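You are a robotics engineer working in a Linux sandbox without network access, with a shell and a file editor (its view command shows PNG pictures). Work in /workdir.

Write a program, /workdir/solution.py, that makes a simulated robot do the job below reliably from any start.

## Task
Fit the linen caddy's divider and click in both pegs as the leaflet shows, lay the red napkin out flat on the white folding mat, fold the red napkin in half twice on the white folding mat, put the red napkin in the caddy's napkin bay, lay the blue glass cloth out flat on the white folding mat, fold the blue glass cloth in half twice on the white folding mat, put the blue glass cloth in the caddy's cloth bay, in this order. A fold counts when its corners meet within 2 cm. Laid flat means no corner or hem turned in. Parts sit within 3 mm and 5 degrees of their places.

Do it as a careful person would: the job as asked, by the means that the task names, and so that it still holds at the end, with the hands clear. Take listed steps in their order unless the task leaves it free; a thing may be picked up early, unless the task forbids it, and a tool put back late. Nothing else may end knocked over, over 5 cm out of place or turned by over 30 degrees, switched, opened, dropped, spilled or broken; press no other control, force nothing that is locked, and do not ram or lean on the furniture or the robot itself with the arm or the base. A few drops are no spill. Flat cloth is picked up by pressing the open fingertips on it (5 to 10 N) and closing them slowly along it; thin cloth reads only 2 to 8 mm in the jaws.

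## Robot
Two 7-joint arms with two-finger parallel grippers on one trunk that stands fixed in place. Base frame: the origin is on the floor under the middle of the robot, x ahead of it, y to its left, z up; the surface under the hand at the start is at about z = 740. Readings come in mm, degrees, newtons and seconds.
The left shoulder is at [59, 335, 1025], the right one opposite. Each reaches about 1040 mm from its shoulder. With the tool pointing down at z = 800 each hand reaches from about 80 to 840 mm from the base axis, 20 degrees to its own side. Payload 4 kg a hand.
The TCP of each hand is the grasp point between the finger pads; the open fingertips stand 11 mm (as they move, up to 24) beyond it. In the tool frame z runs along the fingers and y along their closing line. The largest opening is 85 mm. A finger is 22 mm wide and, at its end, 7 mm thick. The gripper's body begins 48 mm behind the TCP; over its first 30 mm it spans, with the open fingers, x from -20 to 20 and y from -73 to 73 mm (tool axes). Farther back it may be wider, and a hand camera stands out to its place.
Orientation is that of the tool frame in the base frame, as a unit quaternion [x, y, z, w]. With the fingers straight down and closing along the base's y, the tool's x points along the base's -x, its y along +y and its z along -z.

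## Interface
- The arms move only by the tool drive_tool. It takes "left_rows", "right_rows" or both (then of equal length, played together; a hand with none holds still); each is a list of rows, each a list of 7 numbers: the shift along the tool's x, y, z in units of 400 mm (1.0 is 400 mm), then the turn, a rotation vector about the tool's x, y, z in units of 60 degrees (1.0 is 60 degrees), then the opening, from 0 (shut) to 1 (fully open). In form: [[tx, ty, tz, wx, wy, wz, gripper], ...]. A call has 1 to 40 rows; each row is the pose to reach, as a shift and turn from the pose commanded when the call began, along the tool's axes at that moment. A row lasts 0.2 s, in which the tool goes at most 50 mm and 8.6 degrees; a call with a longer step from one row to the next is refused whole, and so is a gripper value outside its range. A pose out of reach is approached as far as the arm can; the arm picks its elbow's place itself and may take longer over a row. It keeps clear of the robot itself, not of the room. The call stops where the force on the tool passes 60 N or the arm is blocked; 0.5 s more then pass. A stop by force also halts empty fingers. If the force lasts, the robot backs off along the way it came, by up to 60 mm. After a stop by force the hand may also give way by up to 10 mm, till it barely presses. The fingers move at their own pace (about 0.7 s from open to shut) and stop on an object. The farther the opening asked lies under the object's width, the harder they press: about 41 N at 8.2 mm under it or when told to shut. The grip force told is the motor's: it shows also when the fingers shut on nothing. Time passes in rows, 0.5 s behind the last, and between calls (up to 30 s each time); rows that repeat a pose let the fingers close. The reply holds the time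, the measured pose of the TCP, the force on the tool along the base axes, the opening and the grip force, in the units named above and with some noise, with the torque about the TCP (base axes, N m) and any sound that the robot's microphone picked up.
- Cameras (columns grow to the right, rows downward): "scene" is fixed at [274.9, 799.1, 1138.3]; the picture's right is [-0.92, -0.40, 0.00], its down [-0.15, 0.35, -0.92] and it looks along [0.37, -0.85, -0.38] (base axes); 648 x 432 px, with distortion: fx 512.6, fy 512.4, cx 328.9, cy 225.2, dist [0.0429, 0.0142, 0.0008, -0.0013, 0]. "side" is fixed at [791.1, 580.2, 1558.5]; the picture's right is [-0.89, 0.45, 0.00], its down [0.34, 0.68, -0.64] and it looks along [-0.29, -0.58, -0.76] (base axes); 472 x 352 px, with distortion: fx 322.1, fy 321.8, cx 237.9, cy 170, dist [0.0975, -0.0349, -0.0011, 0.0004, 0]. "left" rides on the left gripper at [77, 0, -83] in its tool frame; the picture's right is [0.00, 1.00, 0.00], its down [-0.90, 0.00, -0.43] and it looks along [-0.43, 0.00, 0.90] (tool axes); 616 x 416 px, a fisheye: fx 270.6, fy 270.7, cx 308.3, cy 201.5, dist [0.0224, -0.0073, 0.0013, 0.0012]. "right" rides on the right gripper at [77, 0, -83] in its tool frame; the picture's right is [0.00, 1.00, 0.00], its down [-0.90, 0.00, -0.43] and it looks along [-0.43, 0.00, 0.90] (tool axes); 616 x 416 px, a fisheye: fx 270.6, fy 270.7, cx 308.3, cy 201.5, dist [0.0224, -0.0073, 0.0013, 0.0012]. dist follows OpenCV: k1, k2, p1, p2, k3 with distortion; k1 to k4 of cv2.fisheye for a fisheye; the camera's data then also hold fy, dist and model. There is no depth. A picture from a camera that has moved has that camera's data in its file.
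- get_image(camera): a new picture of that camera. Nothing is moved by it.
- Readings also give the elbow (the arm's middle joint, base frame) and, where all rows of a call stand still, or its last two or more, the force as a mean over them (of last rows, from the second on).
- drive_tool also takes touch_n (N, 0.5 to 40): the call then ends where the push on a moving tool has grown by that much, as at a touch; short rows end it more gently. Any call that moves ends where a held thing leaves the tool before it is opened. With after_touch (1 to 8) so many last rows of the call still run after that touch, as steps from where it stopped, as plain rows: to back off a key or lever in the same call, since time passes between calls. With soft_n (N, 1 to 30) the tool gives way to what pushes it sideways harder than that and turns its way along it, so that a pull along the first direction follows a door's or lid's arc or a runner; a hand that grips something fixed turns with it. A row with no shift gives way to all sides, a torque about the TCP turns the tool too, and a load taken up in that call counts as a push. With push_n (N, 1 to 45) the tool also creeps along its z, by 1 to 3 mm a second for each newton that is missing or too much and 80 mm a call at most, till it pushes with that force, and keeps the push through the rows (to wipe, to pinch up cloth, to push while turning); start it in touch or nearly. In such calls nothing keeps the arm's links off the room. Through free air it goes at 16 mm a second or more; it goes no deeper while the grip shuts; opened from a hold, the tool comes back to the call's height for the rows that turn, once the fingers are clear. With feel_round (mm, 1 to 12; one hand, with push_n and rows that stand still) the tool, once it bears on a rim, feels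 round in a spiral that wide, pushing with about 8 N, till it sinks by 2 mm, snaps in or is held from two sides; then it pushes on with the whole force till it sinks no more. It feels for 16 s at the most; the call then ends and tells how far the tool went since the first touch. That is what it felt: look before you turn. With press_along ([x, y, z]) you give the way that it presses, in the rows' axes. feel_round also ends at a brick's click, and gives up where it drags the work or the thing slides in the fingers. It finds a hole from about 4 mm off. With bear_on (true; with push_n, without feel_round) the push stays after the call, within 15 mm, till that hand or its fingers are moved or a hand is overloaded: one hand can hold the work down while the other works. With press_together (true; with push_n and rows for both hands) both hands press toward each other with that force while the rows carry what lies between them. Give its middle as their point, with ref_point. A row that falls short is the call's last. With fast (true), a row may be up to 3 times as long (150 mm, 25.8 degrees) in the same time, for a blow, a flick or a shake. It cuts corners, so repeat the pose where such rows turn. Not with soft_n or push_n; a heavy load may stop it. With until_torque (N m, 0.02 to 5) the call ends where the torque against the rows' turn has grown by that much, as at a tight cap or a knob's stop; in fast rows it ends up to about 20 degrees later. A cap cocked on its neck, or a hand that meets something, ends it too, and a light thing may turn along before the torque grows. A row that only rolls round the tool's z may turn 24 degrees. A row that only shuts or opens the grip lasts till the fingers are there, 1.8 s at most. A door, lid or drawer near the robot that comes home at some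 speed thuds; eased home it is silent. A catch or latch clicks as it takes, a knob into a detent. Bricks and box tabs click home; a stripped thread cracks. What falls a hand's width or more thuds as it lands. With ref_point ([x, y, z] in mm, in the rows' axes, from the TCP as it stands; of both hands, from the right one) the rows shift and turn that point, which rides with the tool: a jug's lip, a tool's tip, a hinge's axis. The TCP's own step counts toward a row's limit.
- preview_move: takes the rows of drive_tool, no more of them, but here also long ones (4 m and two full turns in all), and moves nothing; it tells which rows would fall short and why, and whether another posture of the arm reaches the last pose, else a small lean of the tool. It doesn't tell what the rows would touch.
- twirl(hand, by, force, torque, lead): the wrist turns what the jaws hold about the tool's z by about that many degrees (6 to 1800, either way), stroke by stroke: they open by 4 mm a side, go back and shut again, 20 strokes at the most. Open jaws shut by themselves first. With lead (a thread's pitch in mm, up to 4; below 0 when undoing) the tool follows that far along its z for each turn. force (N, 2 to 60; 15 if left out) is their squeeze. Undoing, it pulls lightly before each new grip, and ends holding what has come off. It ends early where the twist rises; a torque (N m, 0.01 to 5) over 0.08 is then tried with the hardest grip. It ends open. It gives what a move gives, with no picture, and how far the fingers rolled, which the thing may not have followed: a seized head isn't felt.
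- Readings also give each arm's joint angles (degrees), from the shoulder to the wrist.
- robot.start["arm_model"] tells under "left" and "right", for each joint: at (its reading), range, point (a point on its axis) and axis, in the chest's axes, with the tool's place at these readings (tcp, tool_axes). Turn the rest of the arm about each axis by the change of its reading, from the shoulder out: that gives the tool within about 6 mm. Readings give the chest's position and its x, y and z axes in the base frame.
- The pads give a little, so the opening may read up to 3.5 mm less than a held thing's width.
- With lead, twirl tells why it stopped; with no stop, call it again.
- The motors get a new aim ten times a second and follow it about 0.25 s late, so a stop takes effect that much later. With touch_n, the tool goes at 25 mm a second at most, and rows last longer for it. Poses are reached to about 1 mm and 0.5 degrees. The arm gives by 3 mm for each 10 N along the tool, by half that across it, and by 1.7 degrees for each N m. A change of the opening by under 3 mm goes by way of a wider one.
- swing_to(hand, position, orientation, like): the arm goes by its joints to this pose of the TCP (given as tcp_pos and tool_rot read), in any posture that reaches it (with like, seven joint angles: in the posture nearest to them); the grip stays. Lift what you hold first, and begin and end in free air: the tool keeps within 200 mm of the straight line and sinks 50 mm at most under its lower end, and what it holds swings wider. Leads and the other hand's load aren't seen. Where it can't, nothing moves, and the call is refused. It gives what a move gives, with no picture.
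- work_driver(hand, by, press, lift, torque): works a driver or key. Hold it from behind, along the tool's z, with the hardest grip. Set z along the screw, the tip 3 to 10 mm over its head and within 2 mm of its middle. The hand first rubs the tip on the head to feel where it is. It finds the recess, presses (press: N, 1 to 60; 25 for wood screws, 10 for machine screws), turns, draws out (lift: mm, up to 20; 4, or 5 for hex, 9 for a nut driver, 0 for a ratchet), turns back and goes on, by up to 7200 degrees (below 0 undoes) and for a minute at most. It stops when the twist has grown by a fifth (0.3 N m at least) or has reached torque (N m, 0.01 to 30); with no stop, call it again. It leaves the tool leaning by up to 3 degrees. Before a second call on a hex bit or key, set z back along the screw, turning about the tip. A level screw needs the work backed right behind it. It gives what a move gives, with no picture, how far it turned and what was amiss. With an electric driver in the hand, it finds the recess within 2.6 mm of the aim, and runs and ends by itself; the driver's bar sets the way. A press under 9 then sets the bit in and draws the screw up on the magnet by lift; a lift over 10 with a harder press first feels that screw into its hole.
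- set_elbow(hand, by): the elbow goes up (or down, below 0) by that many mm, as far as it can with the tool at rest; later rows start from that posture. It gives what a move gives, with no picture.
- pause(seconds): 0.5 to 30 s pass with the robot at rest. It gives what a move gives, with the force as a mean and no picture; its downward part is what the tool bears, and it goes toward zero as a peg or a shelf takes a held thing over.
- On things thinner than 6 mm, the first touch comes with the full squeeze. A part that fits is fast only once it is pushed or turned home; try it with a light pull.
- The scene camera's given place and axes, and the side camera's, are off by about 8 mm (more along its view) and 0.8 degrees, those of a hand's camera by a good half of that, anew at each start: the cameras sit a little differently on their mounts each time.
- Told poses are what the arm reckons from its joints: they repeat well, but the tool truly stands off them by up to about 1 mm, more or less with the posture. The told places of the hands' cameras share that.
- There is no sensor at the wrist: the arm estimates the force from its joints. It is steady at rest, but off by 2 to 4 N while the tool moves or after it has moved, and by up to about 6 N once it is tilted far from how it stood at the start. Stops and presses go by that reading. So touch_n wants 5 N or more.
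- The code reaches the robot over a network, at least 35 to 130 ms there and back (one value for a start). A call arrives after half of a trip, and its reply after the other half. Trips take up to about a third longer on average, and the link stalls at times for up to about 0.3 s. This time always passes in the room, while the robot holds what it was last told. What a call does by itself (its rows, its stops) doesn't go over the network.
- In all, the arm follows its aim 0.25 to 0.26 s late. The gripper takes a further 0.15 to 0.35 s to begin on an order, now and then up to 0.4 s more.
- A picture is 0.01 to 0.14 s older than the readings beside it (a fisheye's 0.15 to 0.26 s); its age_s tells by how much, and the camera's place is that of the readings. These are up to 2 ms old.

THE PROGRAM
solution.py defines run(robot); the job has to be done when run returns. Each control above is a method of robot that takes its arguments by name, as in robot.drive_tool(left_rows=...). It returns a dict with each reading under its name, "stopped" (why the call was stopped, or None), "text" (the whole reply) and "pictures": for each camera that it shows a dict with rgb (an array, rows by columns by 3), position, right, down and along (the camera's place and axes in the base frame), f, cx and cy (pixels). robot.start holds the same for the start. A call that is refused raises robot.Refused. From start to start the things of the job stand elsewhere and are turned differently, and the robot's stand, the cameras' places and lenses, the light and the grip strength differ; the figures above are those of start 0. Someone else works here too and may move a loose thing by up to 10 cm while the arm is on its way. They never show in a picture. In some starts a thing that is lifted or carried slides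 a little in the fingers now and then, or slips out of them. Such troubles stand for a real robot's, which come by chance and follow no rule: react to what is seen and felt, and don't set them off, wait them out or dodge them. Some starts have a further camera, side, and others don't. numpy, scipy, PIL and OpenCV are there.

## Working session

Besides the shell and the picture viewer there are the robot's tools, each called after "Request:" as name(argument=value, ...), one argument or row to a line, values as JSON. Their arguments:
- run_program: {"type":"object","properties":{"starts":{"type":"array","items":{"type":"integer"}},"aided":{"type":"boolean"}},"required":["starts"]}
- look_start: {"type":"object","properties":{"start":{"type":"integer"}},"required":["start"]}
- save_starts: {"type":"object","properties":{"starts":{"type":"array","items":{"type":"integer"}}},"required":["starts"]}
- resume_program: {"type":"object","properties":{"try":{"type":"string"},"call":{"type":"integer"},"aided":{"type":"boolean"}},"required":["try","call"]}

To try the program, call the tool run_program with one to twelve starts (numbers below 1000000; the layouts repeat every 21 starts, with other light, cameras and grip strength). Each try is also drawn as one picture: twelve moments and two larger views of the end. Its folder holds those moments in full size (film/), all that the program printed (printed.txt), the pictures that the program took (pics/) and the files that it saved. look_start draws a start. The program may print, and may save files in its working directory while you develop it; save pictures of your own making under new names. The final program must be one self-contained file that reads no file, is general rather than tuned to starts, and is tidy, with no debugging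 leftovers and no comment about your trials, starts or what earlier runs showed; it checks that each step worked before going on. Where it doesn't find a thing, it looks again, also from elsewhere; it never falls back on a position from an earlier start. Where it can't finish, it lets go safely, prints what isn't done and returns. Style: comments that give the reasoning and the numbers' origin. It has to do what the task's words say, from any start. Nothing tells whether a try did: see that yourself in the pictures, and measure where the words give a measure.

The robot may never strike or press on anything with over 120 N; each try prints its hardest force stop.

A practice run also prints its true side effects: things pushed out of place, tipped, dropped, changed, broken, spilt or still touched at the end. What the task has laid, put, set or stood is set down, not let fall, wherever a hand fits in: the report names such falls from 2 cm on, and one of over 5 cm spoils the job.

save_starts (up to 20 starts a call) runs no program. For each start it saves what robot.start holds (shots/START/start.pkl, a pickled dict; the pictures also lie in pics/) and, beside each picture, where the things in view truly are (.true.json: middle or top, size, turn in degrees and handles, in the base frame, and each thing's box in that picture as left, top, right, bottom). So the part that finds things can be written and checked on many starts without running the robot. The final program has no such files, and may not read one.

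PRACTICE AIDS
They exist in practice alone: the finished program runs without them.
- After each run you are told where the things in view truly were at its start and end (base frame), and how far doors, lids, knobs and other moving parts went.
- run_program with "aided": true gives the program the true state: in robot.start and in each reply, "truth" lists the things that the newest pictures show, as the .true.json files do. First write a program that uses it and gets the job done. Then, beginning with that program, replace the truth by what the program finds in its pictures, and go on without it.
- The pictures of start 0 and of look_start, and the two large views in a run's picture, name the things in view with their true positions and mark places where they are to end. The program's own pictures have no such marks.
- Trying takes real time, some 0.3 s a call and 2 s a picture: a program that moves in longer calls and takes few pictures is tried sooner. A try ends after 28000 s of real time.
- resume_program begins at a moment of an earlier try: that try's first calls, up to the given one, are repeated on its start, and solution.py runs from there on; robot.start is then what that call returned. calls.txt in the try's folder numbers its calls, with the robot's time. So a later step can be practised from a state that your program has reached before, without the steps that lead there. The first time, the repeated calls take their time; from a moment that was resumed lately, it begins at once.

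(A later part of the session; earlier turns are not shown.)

```bash
cd /workdir; ls; ls src dev; wc -l src/* ; cat dev/mk.sh; cat dev/devhead.py
```

```text
__pycache__
dev
log.txt
pics
runs
shots
solution.py
src
start0
view
dev:
__pycache__
base.py
cal.py
col.py
crops.py
devhead.py
e1.py
e10.py
e11.py
e12.py
e13.py
e14.py
e15.py
e16.py
e17.py
e18.py
e19.py
e2.py
e20.py
e21.py
e22.py
e23.py
e3.py
e4.py
e5.py
e6.py
e7.py
e8.py
e9.py
err024.pkl
fing.py
k0.py
last.sh
lib.py
looks.py
mk.sh
mont.py
ov.py
prim.py
prim2.py
prim3.py
tf.py
tf2.py
truths.py
x.sh

src:
10_geometry.py
20_motion.py
30_eyes.py
40_find.py
50_bench.py
60_parts.py
  108 src/10_geometry.py
  263 src/20_motion.py
  168 src/30_eyes.py
  183 src/40_find.py
   81 src/50_bench.py
  193 src/60_parts.py
  996 total
#!/bin/bash
# mk.sh experiment.py -> solution.py (library + dev helpers + experiment); also dev/lib.py
cd /workdir
cat src/[1-8]*.py dev/devhead.py > dev/lib.py
[ -n "$1" ] && cat dev/lib.py "$1" > solution.py && python3 -m py_compile solution.py
exit 0

# ---- dev helpers
import time, os, sys, json, pickle
np.set_printoptions(precision=1, suppress=True, linewidth=200)
def show(b,h,tag=''):
    s=b.state; print(tag,h,'t',s['time_s'],'p',s[h+'_tcp_pos'],'F',s[h+'_contact_force'],'o',s[h+'_opening'],'gf',s[h+'_grasp_force'],'q',np.round(s[h+'_joint angles']).astype(int).tolist(), ('STOP '+s['stopped'][:90]) if s['stopped'] else '')
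def truth(b,name):
    for t in b.state.get('truth',[]):
        if t['name']==name: return t
def T(b,N,tag=''):
    t=truth(b,N); print(tag,'t=%.1f'%b.state['time_s'],t and (np.array(t['own_corners']).astype(int).tolist(),t['lies_open'],t['top_z']))
def loadpic(f):
    c={k:(np.array(v) if isinstance(v,list) else v) for k,v in json.load(open(f.replace('.png','.json'))).items()}
    c['rgb']=cv2.imread(f)[...,::-1].copy(); return c
def ortho(c,x0,x1,y0,y1,z,res=1.0):
    xs=np.arange(x1,x0,-res); ys=np.arange(y1,y0,-res); X,Y=np.meshgrid(xs,ys,indexing='ij')
    uv=project(c,np.stack([X,Y,np.full_like(X,z)],-1)).astype(np.float32)
    return cv2.remap(c['rgb'],uv[...,0],uv[...,1],cv2.INTER_CUBIC)
_logf=None
def log(*a):
    global _logf
    if _logf is None: _logf=open('log.txt','w')
    _logf.write(' '.join(str(x) for x in a)+'\n'); _logf.flush()
_print=print
print=log
def tool_of(c):
    F=camera_axes(c); M=np.array([[0,1,0],[-.9,0,-.43],[-.43,0,.9]]).T; M/=np.linalg.norm(M,axis=0); R=F@np.linalg.inv(M); return c['position']-R@[77,0,-83],R
def loadhand(f,err=None,g=85):
    c=loadpic(f); p,R=tool_of(c)
    if err is not None: c=remounted(c,err)
    c['free']=free_pixels(c,p,R,g); return c
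_mounts={}
def tool_at(c,s,h):
    if (s,h) not in _mounts:
        st=pickle.load(open('/workdir/shots/%d/start.pkl'%s,'rb')); c0=st['pictures'][h]; R=Rotation.from_quat(st[h+'_tool_rot']).as_matrix()
        _mounts[s,h]=(R.T@(np.array(c0['position'])-st[h+'_tcp_pos']),R.T@camera_axes(c0),st[h+'_opening'])
    t,M,g=_mounts[s,h]; R=Rotation.from_matrix(camera_axes(c)@np.linalg.inv(M)).as_matrix(); return c['position']-R@t,R,g
def probe(bench,what,tag=''):
    b=bench.bot
    if 'truth' not in b.state: return
    n={'red':'red marker peg','blue':'blue marker peg','divider':'caddy divider'}[what]
    b.picture('scene'); t=truth(b,n); c=truth(b,'linen caddy')
    print('   TRUTH',tag,what,t and (t['centre'],t['yaw'],t['tilt']),'caddy',c and (c['centre'][:2],c['yaw']))
```

```bash
cd /workdir; cat src/10_geometry.py src/20_motion.py
```

```text
import itertools

import numpy as np
import cv2
from scipy import ndimage, optimize
from scipy.spatial.transform import Rotation

HANDS = ('left', 'right')
UP = np.array([0.0, 0.0, 1.0])


# ---------------------------------------------------------------- geometry

def unit(v):
    v = np.asarray(v, float)
    return v / (np.linalg.norm(v, axis=-1, keepdims=True) + 1e-12)


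def heading(degrees):
    """Level unit vector; 0 is straight ahead, 90 is the robot's left."""
    return np.array([np.cos(np.radians(degrees)), np.sin(np.radians(degrees)), 0.0])


def bearing(v):
    return float(np.degrees(np.arctan2(v[1], v[0])))


def wrap(degrees, period=360.0):
    return (degrees + period / 2) % period - period / 2


def at(point, z):
    return np.array([point[0], point[1], z], float)


def grid(*values):
    return np.stack(np.meshgrid(*values, indexing='ij'), -1).reshape(-1, len(values)).astype(float)


def turn(axis, degrees):
    return Rotation.from_rotvec(unit(axis) * np.radians(degrees)).as_matrix()


def tool(yaw, lean=0.0):
    """Tool axes with the fingers down and the camera on the side `yaw`.

    `lean` swings the fingertips toward that side. It turns about the closing line, so both
    fingertips stay at one height."""
    return turn(UP, yaw) @ turn([0, 1, 0], -lean) @ np.diag([1.0, -1.0, -1.0])


def leaning(yaw, lean):
    """Like tool(), with the fingertips swung along a level vector whose length is in degrees."""
    return Rotation.from_rotvec(np.radians(np.cross(lean, UP))).as_matrix() @ tool(yaw)


def yaw_and_lean(axes):
    """The inverse of leaning()."""
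    level = at(axes[:, 2], 0)
    lean = unit(level) * np.degrees(np.arctan2(np.linalg.norm(level), -axes[2, 2]))
    return bearing(Rotation.from_rotvec(np.radians(np.cross(UP, lean))).apply(axes[:, 0])), lean


def project(cam, points):
    """Pixels at which a camera shows points of the base frame."""
    d = np.asarray(points, float) - cam['position']
    x, y, z = d @ cam['right'], d @ cam['down'], d @ cam['along']
    k = cam['dist']
    if cam['model'] == 'fisheye':
        r = np.hypot(x, y) + 1e-9
        t = np.arctan2(r, z)
        t2 = t * t
        s = t * (1 + t2 * (k[0] + t2 * (k[1] + t2 * (k[2] + t2 * k[3])))) / r
        u, v = x * s, y * s
    else:
        z = np.maximum(z, 1e-3)
        x, y = np.clip(x / z, -2, 2), np.clip(y / z, -2, 2)
        r2 = x * x + y * y
        s = 1 + r2 * (k[0] + r2 * (k[1] + r2 * k[4]))
        u = x * s + 2 * k[2] * x * y + k[3] * (r2 + 2 * x * x)
        v = y * s + k[2] * (r2 + 2 * y * y) + 2 * k[3] * x * y
    return np.stack([cam['f'] * u + cam['cx'], cam['fy'] * v + cam['cy']], -1)


def rays(cam, pixels):
    """Unit directions in the base frame along which pixels look."""
    pixels = np.asarray(pixels, float)
    flat = pixels.reshape(-1, 2)
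    x, y = (flat[:, 0] - cam['cx']) / cam['f'], (flat[:, 1] - cam['cy']) / cam['fy']
    k = cam['dist']
    if cam['model'] == 'fisheye':
        r = np.hypot(x, y) + 1e-12
        t = r
        for _ in range(6):
            t2 = t * t
            t = r / (1 + t2 * (k[0] + t2 * (k[1] + t2 * (k[2] + t2 * k[3]))))
        d = np.stack([np.sin(t) * x / r, np.sin(t) * y / r, np.cos(t)], -1)
    else:
        q = cv2.undistortPoints(np.stack([x, y], -1)[:, None], np.eye(3), np.array(k, float))[:, 0]
        d = unit(np.c_[q, np.ones(len(q))])
    return (d @ np.array([cam['right'], cam['down'], cam['along']])).reshape(*pixels.shape[:-1], 3)


def on_level(cam, pixels, z):
    """Where pixels meet the level plane at height z."""
    d = rays(cam, pixels)
    return cam['position'] + d * ((z - cam['position'][2]) / np.minimum(d[..., 2], -1e-3))[..., None]


# ---------------------------------------------------------------- arms

TIP = 23.5  # the fingertips' distance beyond the TCP at openings up to 40 mm
CAMERA = np.array([77.0, 0.0, -83.0])  # a hand camera's place in its tool frame


class Setback(Exception):
    """A step went wrong; the hands let go, and it is tried again from a new look."""


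def clearance(place, axes, opening, obstacles):
    """The least distance from the hand to obstacles, given as (one end, other end, radius, top)."""
    gap = opening / 2
    sections = [(11, gap, TIP), (11, gap + 7, TIP), (11, gap + 8, 10), (12, gap + 10, -5), (18, gap + 22, -20),
                (20, gap + 32, -48), (20, 0, -48), (38, 45, -78), (38, 0, -78)]
    points = np.array([(a * x, b * y, z) for x, y, z in sections for a in (-1, 1) for b in (-1, 1)]
                      + [CAMERA + (x, y, z) for x in (-14, 14) for y in (-20, 20) for z in (-14, 14)]) @ axes.T + place
    least = np.inf
    for one, other, radius, top in obstacles:
        line, offsets = (other - one)[:2], (points - one)[:, :2]
        share = np.clip(offsets @ line / (line @ line + 1e-9), 0, 1)
        beside = np.linalg.norm(offsets - share[:, None] * line, axis=1) - radius
        least = min(least, np.maximum(beside, points[:, 2] - top).min())
    return least


class ArmModel:
    """The joint chain of robot.start['arm_model'], used to judge reach and to name postures."""

    def __init__(self, model, chest, chest_axes):
        axes = np.array(chest_axes, float).T
        self.points = np.array(model['point']) @ axes.T + chest
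        self.axes = unit(np.array(model['axis']) @ axes.T)
        self.rest = np.array(model['at'], float)
        self.limits = np.array(model['range'], float)
        self.tcp = axes @ model['tcp'] + chest
        self.tool = axes @ np.array(model['tool_axes']).T
        self.shoulder = at(self.points[0], self.points[1][2])
        self.upper = np.linalg.norm(self.points[3] - self.points[1])
        self.fore = np.linalg.norm(self.points[5] - self.points[3])
        self.hand = np.linalg.norm(self.tcp - self.points[5])

    def forward(self, angles):
        """Tool place, tool axes and Jacobian (mm and radians) at these joint angles."""
        rot, shift, points, axes = np.eye(3), np.zeros(3), [], []
        steps = Rotation.from_rotvec(self.axes * np.radians(angles - self.rest)[:, None]).as_matrix()
        for point, axis, step in zip(self.points, self.axes, steps):
            points.append(rot @ point + shift)
            axes.append(rot @ axis)
            shift = shift + rot @ (point - step @ point)
            rot = rot @ step
        tcp = rot @ self.tcp + shift
        return tcp, rot @ self.tool, np.r_[np.cross(axes, tcp - np.array(points)).T, np.array(axes).T]

    def posture(self, place, axes):
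        """Elbow-up joint angles for a pose: the posture with the most room to every joint limit."""
        way = bearing(place - self.hand * axes[:, 2] - self.shoulder)
        angles = np.array([way * self.axes[0][2], 40.0, 0.0, 80.0, 0.0, 50.0, 0.0])
        weight = np.array([1, 1, 1, 300, 300, 300.0])
        for _ in range(60):
            tcp, rot, jacobian = self.forward(angles)
            miss = np.r_[place - tcp, Rotation.from_matrix(axes @ rot.T).as_rotvec()] * weight
            if np.linalg.norm(miss) < 0.5:
                break
            jacobian = jacobian * weight[:, None]
            jacobian[:, 2] = 0  # the upper arm doesn't roll, which keeps the elbow on top
            step = np.degrees(jacobian.T @ np.linalg.solve(jacobian @ jacobian.T + 400 * np.eye(6), miss))
            angles = np.clip(angles + step * min(1, 25 / np.abs(step).max()), *self.limits.T)
        return angles

    def slack(self, place, axes):
        """How comfortably a pose is reached, in mm (a degree counts as 3 mm); below 0 it isn't."""
        to_wrist = place - self.hand * axes[:, 2] - self.shoulder
        span = np.linalg.norm(to_wrist)
        stretch = self.upper + self.fore - 10 - span
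        cramp = span - 265  # the elbow's limit of 145 degrees leaves 245 mm
        if min(stretch, cramp) < 0:
            return min(stretch, cramp)
        line = to_wrist / span
        along = (self.upper ** 2 - self.fore ** 2 + span ** 2) / (2 * span)
        elbow = along * line + np.sqrt(self.upper ** 2 - along ** 2) * unit(UP - line[2] * line)
        forearm = unit(to_wrist - elbow)
        bend = np.degrees(np.arccos(np.clip(forearm @ axes[:, 2], -1, 1)))
        hinge = unit(np.cross(axes[:, 2], forearm))
        roll = np.degrees(np.arccos(np.clip(hinge @ axes[:, 1], -1, 1)))
        twist = np.degrees(np.arccos(np.clip(hinge @ unit(np.cross(line, UP)), -1, 1)))
        # A straight wrist is singular, and the two roll joints end at 175 degrees.
        return min(stretch, cramp, 3 * (112 - bend), 3 * (bend - 12), 3 * (155 - roll), 3 * (120 - twist))

    def outward(self, place):
        return unit(at(np.asarray(place) - self.shoulder, 0))

    def unwound(self, yaw, place):
        """A yaw as the last joint has to reach it: its dead zone is with the camera toward the shoulder."""
        way = bearing(self.outward(place))
        return way + wrap(yaw - way)

    def easy(self, point, yaw, ahead=0.0, liked=0.0):
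        """The pose nearest to upright that brings the spot `ahead` of the TCP to a point with room to spare."""
        def pose(lean):
            axes = leaning(yaw, lean * self.outward(point))
            return point - ahead * axes[:, 2], axes
        return pose(max(np.arange(-45, 66, 3.0), key=lambda a: min(self.slack(*pose(a)), 25) - 0.1 * abs(a - liked)))


class Robot:
    """The robot's controls in terms of poses in the base frame; openings are in mm."""

    FULL = 85.0

    def __init__(self, robot):
        self.api = robot
        self.state = dict(robot.start)
        chest = np.array(self.state['chest position'], float)
        self.arm = {h: ArmModel(self.state['arm_model'][h], chest, self.state['chest axes']) for h in HANDS}
        self.asked = {h: min(self.FULL, self.opening(h)) for h in HANDS}

    def place(self, hand):
        return np.array(self.state[hand + '_tcp_pos'], float)

    def axes(self, hand):
        return Rotation.from_quat(self.state[hand + '_tool_rot']).as_matrix()

    def opening(self, hand):
        return float(self.state[hand + '_opening'])

    def force(self, hand):
        return np.array(self.state[hand + '_contact_force'], float)

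    def note(self, reply):
        self.state.update(reply)
        return reply

    def pause(self, seconds):
        return self.note(self.api.pause(seconds=seconds))

    def picture(self, camera):
        return self.note(self.api.get_image(camera=camera))['pictures'][camera]

    def drive(self, paths, **options):
        """Play lists of (place, axes, opening), one row each, for one hand or both together."""
        count = max(len(path) for path in paths.values())
        rows = {}
        for hand, path in paths.items():
            place, axes = self.place(hand), self.axes(hand)
            rows[hand + '_rows'] = [
                [*(axes.T @ (p - place) / 400).tolist(),
                 *(np.degrees(Rotation.from_matrix(axes.T @ r).as_rotvec()) / 60).tolist(),
                 float(np.clip(width / self.FULL, 0, 1))] for p, r, width in (list(path) + [path[-1]] * count)[:count]]
            self.asked[hand] = path[-1][2]
        reply = self.note(self.api.drive_tool(**rows, **options))
        reply['short'] = any('out of reach' in key for key in reply)
        if reply['short']: print('SHORT', [v for k, v in reply.items() if 'out of reach' in k])  #DEV
        return reply

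    def between(self, hand, start, goal, count):
        """Rows from one pose to the next; the yaw goes the way round that the last joint allows."""
        (yaw0, lean0), (yaw1, lean1) = yaw_and_lean(start[1]), yaw_and_lean(goal[1])
        if abs(wrap(yaw1 - yaw0)) < 30:
            yaw1 = yaw0 + wrap(yaw1 - yaw0)
        else:
            yaw0, yaw1 = self.arm[hand].unwound(yaw0, start[0]), self.arm[hand].unwound(yaw1, goal[0])
        return [(start[0] + (goal[0] - start[0]) * s, leaning(yaw0 + (yaw1 - yaw0) * s, lean0 + (lean1 - lean0) * s),
                 goal[2]) for s in np.arange(1, count + 1) / count]

    @staticmethod
    def longest_row(start, rows, step):
        """The longest of these rows as a share of what a row may be (8.6 degrees, less a margin)."""
        return max(max(np.linalg.norm(b[0] - a[0]) / step, np.degrees(Rotation.from_matrix(a[1].T @ b[1]).magnitude()) / 8.2)
                   for a, b in zip([start] + rows, rows))

    def go(self, ways, step=45.0, rest=0, **options):
        """Move through waypoints (place, axes, opening) on straight lines; None keeps a value.

        Two hands pass their waypoints together. `rest` rows stand still at the end."""
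        now = {h: (self.place(h), self.axes(h), self.asked[h]) for h in ways}
        legs = []
        for leg in zip(*ways.values()):
            now = {h: tuple(old if new is None else new for old, new in zip(now[h], point))
                   for h, point in zip(ways, leg)}
            legs.append(now)
        while True:
            now = first = {h: (self.place(h), self.axes(h), self.asked[h]) for h in ways}
            rows = []
            for index, goals in enumerate(legs):
                count = 1
                while True:
                    part = {h: self.between(h, now[h], goals[h], count) for h in ways}
                    excess = max(self.longest_row(now[h], part[h], step) for h in ways)
                    if excess <= 1:
                        break
                    count = int(np.ceil(count * excess))
                rows += [(index, {h: part[h][k] for h in ways}) for k in range(count)]
                now = goals
            rows += rows[-1:] * rest
            # A call has 40 rows at most, and a turn vector is unique only below 180 degrees.
            count = next((k for k, (_, row) in enumerate(rows[:40]) if any(
                Rotation.from_matrix(first[h][1].T @ row[h][1]).magnitude() > np.radians(170) for h in ways)), 40)
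            reply = self.drive({h: [row[h] for _, row in rows[:count]] for h in ways}, **options)
            if reply['stopped'] and ('touch_n' not in options or 'left the tool' in reply['stopped']):
                raise Setback(reply['stopped'])
            if reply['short'] and any(np.linalg.norm(self.place(h) - legs[-1][h][0]) > 6 for h in ways):
                raise Setback('a pose is out of reach')
            if count >= len(rows) or reply['stopped'] or reply['short']:
                return reply
            legs = legs[rows[count][0]:]

    def move(self, hand, place=None, axes=None, opening=None, **options):
        place = None if place is None else np.asarray(place, float)
        return self.go({hand: [(place, axes, opening)]}, **options)

    def travel(self, goals, rest=0):
        """Take empty hands to poses (place, axes, opening) over the top of everything on the table."""
        level = 890.0
        try:
            return self.go({h: [(at(self.place(h), max(self.place(h)[2], level)), None, None),
                                (at(place, max(place[2], level)), axes, opening), (place, axes, opening)]
                            for h, (place, axes, opening) in goals.items()}, rest=rest)
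        except Setback as trouble:
            print('travel:', trouble)  #DEV
            if self.state['stopped']:
                raise
        # The straight way leads past a joint's end or the other arm, so each arm goes by its joints.
        for hand, (place, axes, opening) in goals.items():
            if not self.swing(hand, at(place, max(place[2], level + 60)), axes):
                raise Setback('the %s arm finds no way' % hand)
        return self.go({h: [goal] for h, goal in goals.items()}, rest=rest)

    def parked(self, hand):
        """A pose out to the hand's own side, clear of everything that the other arm does."""
        side = 1 if hand == 'left' else -1
        return np.array([390.0, side * 520, 1030]), tool(side * 20, 10), None

    def viewing(self, hand, target, height, yaws=None, back=0.0):
        """A pose whose camera looks at a target from `height`, from as little behind it as the arm allows."""
        arm = self.arm[hand]
        way = bearing(arm.outward(target))
        options = []
        for yaw in way + np.arange(-90, 91, 30) if yaws is None else yaws:
            for behind in back + np.arange(0, 1.1 * height, 20):
                # At a lean of 15 degrees, straight down lies in the middle of the picture's free part.
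                axes = tool(yaw, 15 + np.degrees(np.arctan2(behind, height)))
                place = target + height * UP - behind * heading(yaw) - axes @ CAMERA
                options.append((min(arm.slack(place, axes), 20) - 0.05 * behind - 0.02 * abs(wrap(yaw - way)), place, axes))
        return (*max(options, key=lambda option: option[0])[1:], self.FULL)

    def push(self, hand, force, **options):
        """Push straight down from where the hand is."""
        return self.drive({hand: [(self.place(hand), self.axes(hand), self.asked[hand])] * 3}, push_n=force,
                          press_along=(self.axes(hand).T @ -UP).tolist(), **options)

    def swing(self, hand, place, axes):
        """Go by the joints into the elbow-up posture; False if the robot finds no way."""
        try:
            self.note(self.api.swing_to(hand=hand, position=[float(v) for v in place],
                                        orientation=Rotation.from_matrix(axes).as_quat().tolist(),
                                        like=self.arm[hand].posture(np.asarray(place, float), axes).tolist()))
        except self.api.Refused as e:
            print('swing refused', e)  #DEV
            return False
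        return True
```

```bash
cd /workdir; cat src/30_eyes.py src/40_find.py
```

```text
# ---------------------------------------------------------------- pictures

TABLE = 740.0  # height of the work surface, as the robot's description gives it


def camera_axes(cam):
    return np.array([cam['right'], cam['down'], cam['along']], float).T


def remounted(cam, error):
    """A picture's camera after a shift (mm) and a turn (degrees) in its own axes."""
    axes = camera_axes(cam)
    turned = axes @ Rotation.from_rotvec(np.radians(error[3:])).as_matrix()
    return dict(cam, position=cam['position'] + axes @ error[:3],
                right=turned[:, 0], down=turned[:, 1], along=turned[:, 2])


def free_pixels(cam, place, axes, opening):
    """The pixels of a hand's picture that lie inside the lens circle and show no gripper."""
    rows, columns = np.indices(cam['rgb'].shape[:2])
    free = (np.hypot(columns - cam['cx'], rows - cam['cy']) < 1.08 * cam['f']).astype(np.uint8)
    # Cross-sections (half width, inner y, outer y, z) of a finger and of the body, 2 mm too large.
    gap, tip = opening / 2, 26 - 13 * (opening / Robot.FULL) ** 3
    pad = [(13, gap - 2, gap + 10, tip), (14, gap - 2, gap + 12, tip - 40)]
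    links = [(19, gap - 4, gap + 24, tip - 40), (20, 0, 48 + gap / 2, -62)]
    body = [(39, 0, 48, -62), (42, 0, 76, -85)]
    for side in (1, -1):
        for part in (pad, links, body):
            ends = np.array([[(x, side * y, z) for x in (-half, half) for y in np.linspace(inner, outer, 5)]
                             for half, inner, outer, z in part])
            points = np.concatenate([ends[0] + (ends[1] - ends[0]) * s for s in np.linspace(0, 1, 5)])
            cv2.fillConvexPoly(free, cv2.convexHull(project(cam, points @ axes.T + place).astype(np.int32)), 0)
    return free


class TopView:
    """A picture redrawn as seen from straight above, true to scale on the level z."""

    def __init__(self, cam, centre, half, z, scale=1.0):
        self.cam, self.scale, self.z = cam, scale, z
        self.origin = np.array(centre[:2], float) - half
        steps = np.arange(0, 2 * half, scale)
        self.grid = np.stack(np.meshgrid(self.origin[0] + steps, self.origin[1] + steps, [z], indexing='ij'), -1)[:, :, 0]
        pixels = project(cam, self.grid).astype(np.float32)
        self.rgb = cv2.remap(cam['rgb'], pixels, None, cv2.INTER_LINEAR)
        self.seen = cv2.remap(cam['free'], pixels, None, cv2.INTER_NEAREST) > 0

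    def points(self, cells):
        """Base-frame points of cells given as OpenCV gives them (column, row)."""
        flat = self.origin + np.asarray(cells, float)[..., ::-1] * self.scale
        return np.concatenate([flat, np.full_like(flat[..., :1], self.z)], -1)

    def sample(self, values, points):
        cells = (np.asarray(points, float)[..., :2] - self.origin) / self.scale
        return ndimage.map_coordinates(values.astype(np.float32), np.moveaxis(cells, -1, 0), order=1, mode='nearest')


def mount_error(pictures, centre):
    """How a hand camera sits off its told place, from pictures of one scene out of several poses.

    The rays to a feature from two poses must meet."""
    sift, found = cv2.SIFT_create(contrastThreshold=0.012), []
    for cam in pictures:
        view = TopView(cam, centre, 450, TABLE + 10, 1.2)
        marks, looks = sift.detectAndCompute(cv2.cvtColor(view.rgb, cv2.COLOR_RGB2GRAY),
                                             ndimage.binary_erosion(view.seen, iterations=8).astype(np.uint8))
        if len(marks) > 1:
            found.append((cam, view.points([mark.pt for mark in marks]), looks))
    pairs = []
    for (one, here, looks), (other, there, others) in itertools.combinations(found, 2):
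        # Things on the table are under 60 mm high, so a true match is never far off in the top view.
        nearby = (np.linalg.norm(here[:, None] - there, axis=2) < 45).astype(np.uint8)
        matches = [m[0] for m in cv2.BFMatcher().knnMatch(looks, others, k=2, mask=nearby)
                   if len(m) == 2 and m[0].distance < min(0.75 * m[1].distance, 250)]
        if matches:
            pairs.append((one, project(one, here[[m.queryIdx for m in matches]]),
                          other, project(other, there[[m.trainIdx for m in matches]])))

    def misses(error):
        """By how many pixels each pair of rays fails to meet."""
        out = [np.zeros(0)]
        for one, here, other, there in pairs:
            one, other = remounted(one, error), remounted(other, error)
            a, b, base = rays(one, here), rays(other, there), unit(other['position'] - one['position'])
            out.append(one['f'] * np.cross(a, b) @ base / np.sqrt((np.cross(base, a) ** 2 + np.cross(base, b) ** 2).sum(1)))
        return np.concatenate(out)

    usual = np.array([4, 4, 7, 0.4, 0.4, 0.4])  # the description's figures for a hand camera
    error = np.zeros(6)
    for limit in (10, 4, 2, 1.2):
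        good = np.abs(misses(error)) < limit
        error = optimize.least_squares(lambda e: np.r_[misses(e)[good] / 0.4, e / usual], error, loss='soft_l1').x
    return error


def shaded(cam, tint):
    """Add maps that run from 0 to 1 for the colours of the job; they are NaN where nothing is seen.

    They rest on colour ratios, which shadows leave alone. Against the mat's white, log(r/g) and
    log(b/g) are about (0.17, -0.25) for wood, (0.8, 0) for the red things and (-0.4, 0.4) for the
    blue ones; the divider is neutral and half as bright as the mat."""
    rgb = cv2.GaussianBlur(cam['rgb'].astype(np.float32), (0, 0), 0.7) / tint + 6
    r, b = np.log(rgb[..., 0] / rgb[..., 1]), np.log(rgb[..., 2] / rgb[..., 1])
    light = rgb.max(2)
    neutral = np.clip(1.3 - np.hypot(r, b) / 0.2, 0, 1)
    sample = (cam['free'] > 0) & (neutral > 0.8) & (cam['rgb'].max(2) < 245)
    light /= max(np.percentile(light[sample], 80) if sample.any() else 0, np.median(light[cam['free'] > 0]))
    maps = {'red': (r + np.minimum(b, 0)) / 0.45, 'blue': np.minimum(2 * b, b - r) / 0.45, 'light': light / 2,
            'white': np.minimum(neutral, (light - 0.3) / 0.25),
            'grey': np.minimum(neutral, np.minimum((0.75 - light) / 0.2, (light - 0.1) / 0.1))}
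    return dict(cam, **{name: np.where(cam['free'] > 0, np.clip(values, 0, 1), np.nan).astype(np.float32)
                        for name, values in maps.items()})


def shown(cam, name, points):
    """One of the maps of shaded() at points of the base frame."""
    return ndimage.map_coordinates(cam[name], np.moveaxis(project(cam, points)[..., ::-1], -1, 0), order=1, cval=np.nan)


class Eyes:
    """The hand cameras, corrected for how they sit on their mounts and for their colour casts."""

    def __init__(self, bot):
        self.bot = bot
        self.error = {h: np.zeros(6) for h in HANDS}
        self.tint = {h: np.ones(3, np.float32) for h in HANDS}
        self.album = {h: [self.noted(h, bot.state['pictures'][h])] if h in bot.state['pictures'] else [] for h in HANDS}

    def noted(self, hand, cam):
        cam = {key: np.array(value) if isinstance(value, list) else value for key, value in cam.items()}
        return dict(cam, hand=hand, gripper=(self.bot.place(hand), self.bot.axes(hand), self.bot.opening(hand)))

    def masked(self, cam):
        return dict(cam, free=free_pixels(remounted(cam, self.error[cam['hand']]), *cam['gripper']))

    def corrected(self, cam):
        return shaded(remounted(self.masked(cam), self.error[cam['hand']]), self.tint[cam['hand']])

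    def learn_mount(self, hand, centre):
        self.error[hand] = mount_error([self.masked(cam) for cam in self.album[hand]], centre)
        print('mount', hand, self.error[hand].round(2))  #DEV

    def learn_tint(self, hand, mat):
        """The mat is white, so its colour in the pictures is the camera's cast."""
        points = mat + grid(np.arange(-120, 121, 12), np.arange(-120, 121, 12), 0)
        colours = []
        for cam in map(self.corrected, self.album[hand]):
            columns, rows = project(cam, points[shown(cam, 'white', points) > 0.3]).astype(int).T
            colours.append(cam['rgb'][rows, columns])
        colours = np.concatenate(colours)
        if len(colours) > 50:
            tint = np.median(colours / colours.mean(1, keepdims=True), 0)
            self.tint[hand] = tint.astype(np.float32)

    def look(self, hand, learn=None):
        """A new picture. With `learn` (the place looked at) it also serves to refine the mount."""
        cam = self.noted(hand, self.bot.picture(hand))
        if learn is not None and len(self.album[hand]) < 8:
            self.album[hand].append(cam)
            self.learn_mount(hand, learn)
        return self.corrected(cam)

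    def view(self, hand, target, height, yaws=None, back=0.0, learn=False):
        """Go where the target can be seen, and look. Two rows of rest outlast the picture's age."""
        self.bot.travel({hand: self.bot.viewing(hand, target, height, yaws, back)}, rest=2)
        return self.look(hand, target if learn else None)


# ---------------------------------------------------------------- finding rigid things
# A pose is (x, y, z, yaw, pitch, roll). All sizes were measured on the things themselves.

MAT_TOP = TABLE + 2
MAT_HALF = np.array([172.0, 175.0])
CADDY_FLOOR, CADDY_RIM = TABLE + 4, TABLE + 40
SOCKET_ALONG, SOCKET_ASIDE = 100.0, 110.7  # from the middle of the divider's slot
BAY_ALONG = 98.0
HOLDER_TOP = TABLE + 14
DIVIDER_OUTLINE = [(-94, -25), (94, -25), (94, 11), (30, 25), (-30, 25), (-94, 11)]
PEG_CIRCLES = np.array([(14, 11), (9, 11), (-6, 9), (-14, 4)], float)  # height and radius: cap, body, stem
PEG_LYING = 82.0  # on the rims of its cap and body a peg lies 8 degrees off level


def pose_axes(poses):
    return Rotation.from_euler('ZYX', np.asarray(poses)[..., 3:], degrees=True).as_matrix()


def slab(outline, thickness, spacing):
    """A flat shape in its x-z plane, as a function from eye points to its silhouette and outward ways."""
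    corners = np.insert(np.array(outline, float), 1, 0, axis=1)
    edges = np.roll(corners, -1, 0) - corners
    counts = np.ceil(np.linalg.norm(edges, axis=1) / spacing).astype(int)
    points = np.concatenate([c + e * (np.arange(n)[:, None] + 0.5) / n for c, e, n in zip(corners, edges, counts)])
    along = np.repeat(unit(edges), counts, 0)
    normal = np.array([0.0, 1.0, 0.0])

    def silhouette(eyes):
        outward = unit(np.cross(along, eyes[:, None] - points)) * -np.sign(eyes[:, None, 1:2])
        return points + np.sign(outward[..., 1:2]) * normal * thickness / 2, outward
    return silhouette


def peg_silhouette(eyes):
    """Like a slab's function: the peg's outermost point for each of 20 ways across the line of sight."""
    side = unit(np.cross(eyes, UP + 1e-6))[:, None]
    angles = (np.arange(20)[:, None] + 0.5) * np.pi / 10
    outward = np.cos(angles) * side + np.sin(angles) * np.cross(unit(eyes)[:, None], side)
    level = outward * [1, 1, 0]
    circle = PEG_CIRCLES[(np.stack([outward[..., 2], np.linalg.norm(level, axis=2)], -1) @ PEG_CIRCLES.T).argmax(2)]
    return circle[..., :1] * UP + circle[..., 1:] * unit(level), outward


MAT_SHAPE = slab(MAT_HALF * [(-1, -1), (1, -1), (1, 1), (-1, 1)], 0, 30)
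DIVIDER_SHAPE = slab(DIVIDER_OUTLINE, 4, 12)


def contrast(shape, pictures, colour, poses, gap):
    """For each pose, how much more of a colour lies `gap` mm inside the silhouette than outside it."""
    poses = np.atleast_2d(poses)
    axes, steps = pose_axes(poses), []
    for cam in pictures:
        points, outward = shape(np.einsum('hij,hi->hj', axes, cam['position'] - poses[:, :3]))
        inner, outer = (shown(cam, colour, poses[:, None, :3] + (points + s * outward) @ axes.transpose(0, 2, 1))
                        for s in (-gap, gap))
        steps.append(inner - outer)
    steps = np.concatenate(steps, 1)
    # A silhouette that is mostly hidden or out of view must not pass as a good one.
    return np.nansum(steps, 1) / np.maximum(np.isfinite(steps).sum(1), 0.7 * steps.shape[1] / len(pictures) ** 0.5)


def fitted(shape, pictures, colour, seeds, spread, keep=1):
    """The pose of best contrast and that contrast, by an ever narrower random search from the best seeds."""
    seeds, rng, fits = np.array(seeds, float), np.random.default_rng(0), []
    scores = np.concatenate([contrast(shape, pictures, colour, part, 6)
                             for part in np.array_split(seeds, len(seeds) // 4000 + 1)])
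    for pose in seeds[np.argsort(-scores)[:keep]]:
        width = np.array(spread, float)
        for gap in np.geomspace(6, 1.5, 12):
            trials = pose + width * rng.standard_normal((160, 6))
            best = trials[np.argsort(-contrast(shape, pictures, colour, trials, gap))[:16]]
            pose, width = best.mean(0), 0.65 * best.std(0) + 0.35 * width
        fits.append((pose, contrast(shape, pictures, colour, pose, 2.5)[0]))
    return max(fits, key=lambda fit: fit[1])


def find_mat(pictures):
    seeds = grid(np.arange(300, 760, 10), np.arange(-350, 200, 10), MAT_TOP, np.arange(-24, 25, 6), 0, 90)
    pose, score = fitted(MAT_SHAPE, pictures, 'white', seeds, (6, 6, 0, 3, 0, 0), keep=3)
    print('mat', pose.round(1), round(score, 2))  #DEV
    return pose if score > 0.3 else None


def spots(cam, colour, centre, half, z, radius, hollow):
    """Places where a round patch of a colour (`hollow`: one with a dark hole) shows on a level, best first."""
    places = TopView(cam, centre, half, z, 1.0).grid
    values, light = np.nan_to_num(shown(cam, colour, places)), np.nan_to_num(shown(cam, 'light', places))

    def ring(image, inner, outer):
        distance = np.hypot(*np.indices((51, 51)) - 25)
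        weights = (np.clip(outer - distance + 0.5, 0, 1) - np.clip(inner - distance + 0.5, 0, 1) * (inner > 0)).astype(np.float32)
        return cv2.filter2D(image, -1, weights / weights.sum())
    if hollow:
        score = ring(values, radius + 2, radius + 5) ** 2 * (1 - ring(light, 0, radius) / (ring(light, radius, radius + 4) + 0.01))
    else:
        score = ring(values, 0, radius) - ring(values, radius + 8, radius + 14)
    found = []
    for row, column in np.argwhere((score == ndimage.maximum_filter(score, 21)) & (score > 0.2))[:200]:
        weights = np.clip(score - 0.8 * score[row, column], 0, None)[max(row - 5, 0):row + 6, max(column - 5, 0):column + 6]
        near = places[max(row - 5, 0):row + 6, max(column - 5, 0):column + 6]
        found.append((float(score[row, column]), np.tensordot(weights / weights.sum(), near, 2)))
    return sorted(found, key=lambda spot: -spot[0])[:12]


class Caddy:
    """The caddy's frame, from its red and blue socket. x runs from red to blue, y toward the sockets."""

    def __init__(self, red, blue):
        self.x = unit(at(blue - red, 0))
        self.y = np.cross(UP, self.x)
        self.middle = at((red + blue) / 2 - SOCKET_ASIDE * self.y, CADDY_FLOOR)

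    def socket(self, colour):
        return at(self.middle + SOCKET_ASIDE * self.y + self.x * SOCKET_ALONG * (1 if colour == 'blue' else -1), CADDY_RIM)

    def bay(self, colour):
        """Napkins go beside the red socket and cloths beside the blue one, as the floor's lettering says."""
        return self.middle + self.x * BAY_ALONG * (1 if colour == 'blue' else -1)

    def local(self, points):
        return (np.asarray(points) - self.middle) @ np.array([self.x, self.y, UP]).T

    def obstacles(self):
        corners = [self.middle + 194.5 * a * self.x + 97.5 * b * self.y for a, b in ((-1, -1), (1, -1), (1, 1), (-1, 1))]
        return [(corners[k - 1], corners[k], 2, CADDY_RIM) for k in range(4)] + [
            (self.middle - 94 * self.y, self.middle + 94 * self.y, 3, CADDY_FLOOR + 50)] + [
            (self.socket(colour), self.socket(colour), 15, CADDY_RIM) for colour in ('red', 'blue')]


def find_caddy(pictures, centre, half, pegged=()):
    """The best red and blue pair at the sockets' spacing. Open sockets show a hole, pegged ones a cap."""
    pairs = []
    for cam in pictures:
        found = [spots(cam, colour, centre, half, *((CADDY_RIM + 12, 11, False) if colour in pegged else (CADDY_RIM, 4.5, True)))
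                 for colour in ('red', 'blue')]
        for (one, red), (other, blue) in itertools.product(*found):
            miss = abs(np.linalg.norm((blue - red)[:2]) - 2 * SOCKET_ALONG)
            if miss < (12 if pegged else 6):
                pairs.append((min(one, other) - miss / 50, red, blue))
    if not pairs:
        return None
    score, red, blue = max(pairs, key=lambda pair: pair[0])
    print('sockets', round(score, 2), red.round(1), blue.round(1), len(pairs))  #DEV
    return Caddy(red, blue)


def find_divider(pictures, centre, half):
    """The divider standing on its holder, somewhere around a point."""
    steps = np.arange(-half, half + 1, 7)
    seeds = grid(centre[0] + steps, centre[1] + steps, HOLDER_TOP + 25, np.arange(58, 123, 8), 0, 0)
    pose, score = fitted(DIVIDER_SHAPE, pictures, 'grey', seeds, (5, 5, 0, 4, 0, 0), keep=4)
    print('divider', pose.round(1), round(score, 2))  #DEV
    return pose if score > 0.3 else None


def fit_peg(pictures, colour, point, floor=MAT_TOP - 1):
    """A peg near a point: on its stem, on its cap or on its side. Standing wins a near tie."""
    rise = 3.0 if len(pictures) > 1 else 0.0
    fits = [fitted(peg_silhouette, pictures, colour, grid(point[0] + np.arange(-12, 13, 4), point[1] + np.arange(-12, 13, 4),
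                                                          floor + height, yaws, pitch, 0), (3, 3, rise, swing, 0, 0), keep)
            for height, pitch, yaws, swing, keep in ((14, 0, 0, 0, 1), (14, 180, 0, 0, 1),
                                                     (9.7, PEG_LYING, np.arange(0, 360, 30), 15, 3))]
    print('  peg', colour, [(f[0][:5].round().tolist(), round(f[1], 2)) for f in fits])  #DEV
    return max(fits, key=lambda fit: fit[1] + 0.03 * (fit[0][4] == 0))


def find_peg(pictures, colour, centre, half, caddy):
    """The loose peg of a colour. Print, sockets and cloth don't keep a peg's silhouette from all sides."""
    def crowded(place):
        around = place + np.array([radius * heading(a) for radius in (30, 40) for a in range(0, 360, 15)])
        return np.median([np.mean(shown(cam, colour, around) > 0.5) for cam in pictures
                          if shown(cam, colour, place[None])[0] > 0.5] or [1]) > 0.15

    places = []
    for _, place in sorted((spot for cam in pictures for spot in spots(cam, colour, centre, half, TABLE + 17, 9, False)),
                           key=lambda spot: -spot[0]):
        if all(np.linalg.norm((place - other)[:2]) > 22 for other in places + [caddy.socket(colour)]) and not crowded(place):
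            places.append(place)
    fits = [fit_peg(pictures, colour, place) for place in places[:4]]
    pose, score = max(fits, key=lambda fit: fit[1], default=(None, 0))
    return pose if score > 0.45 else None
```

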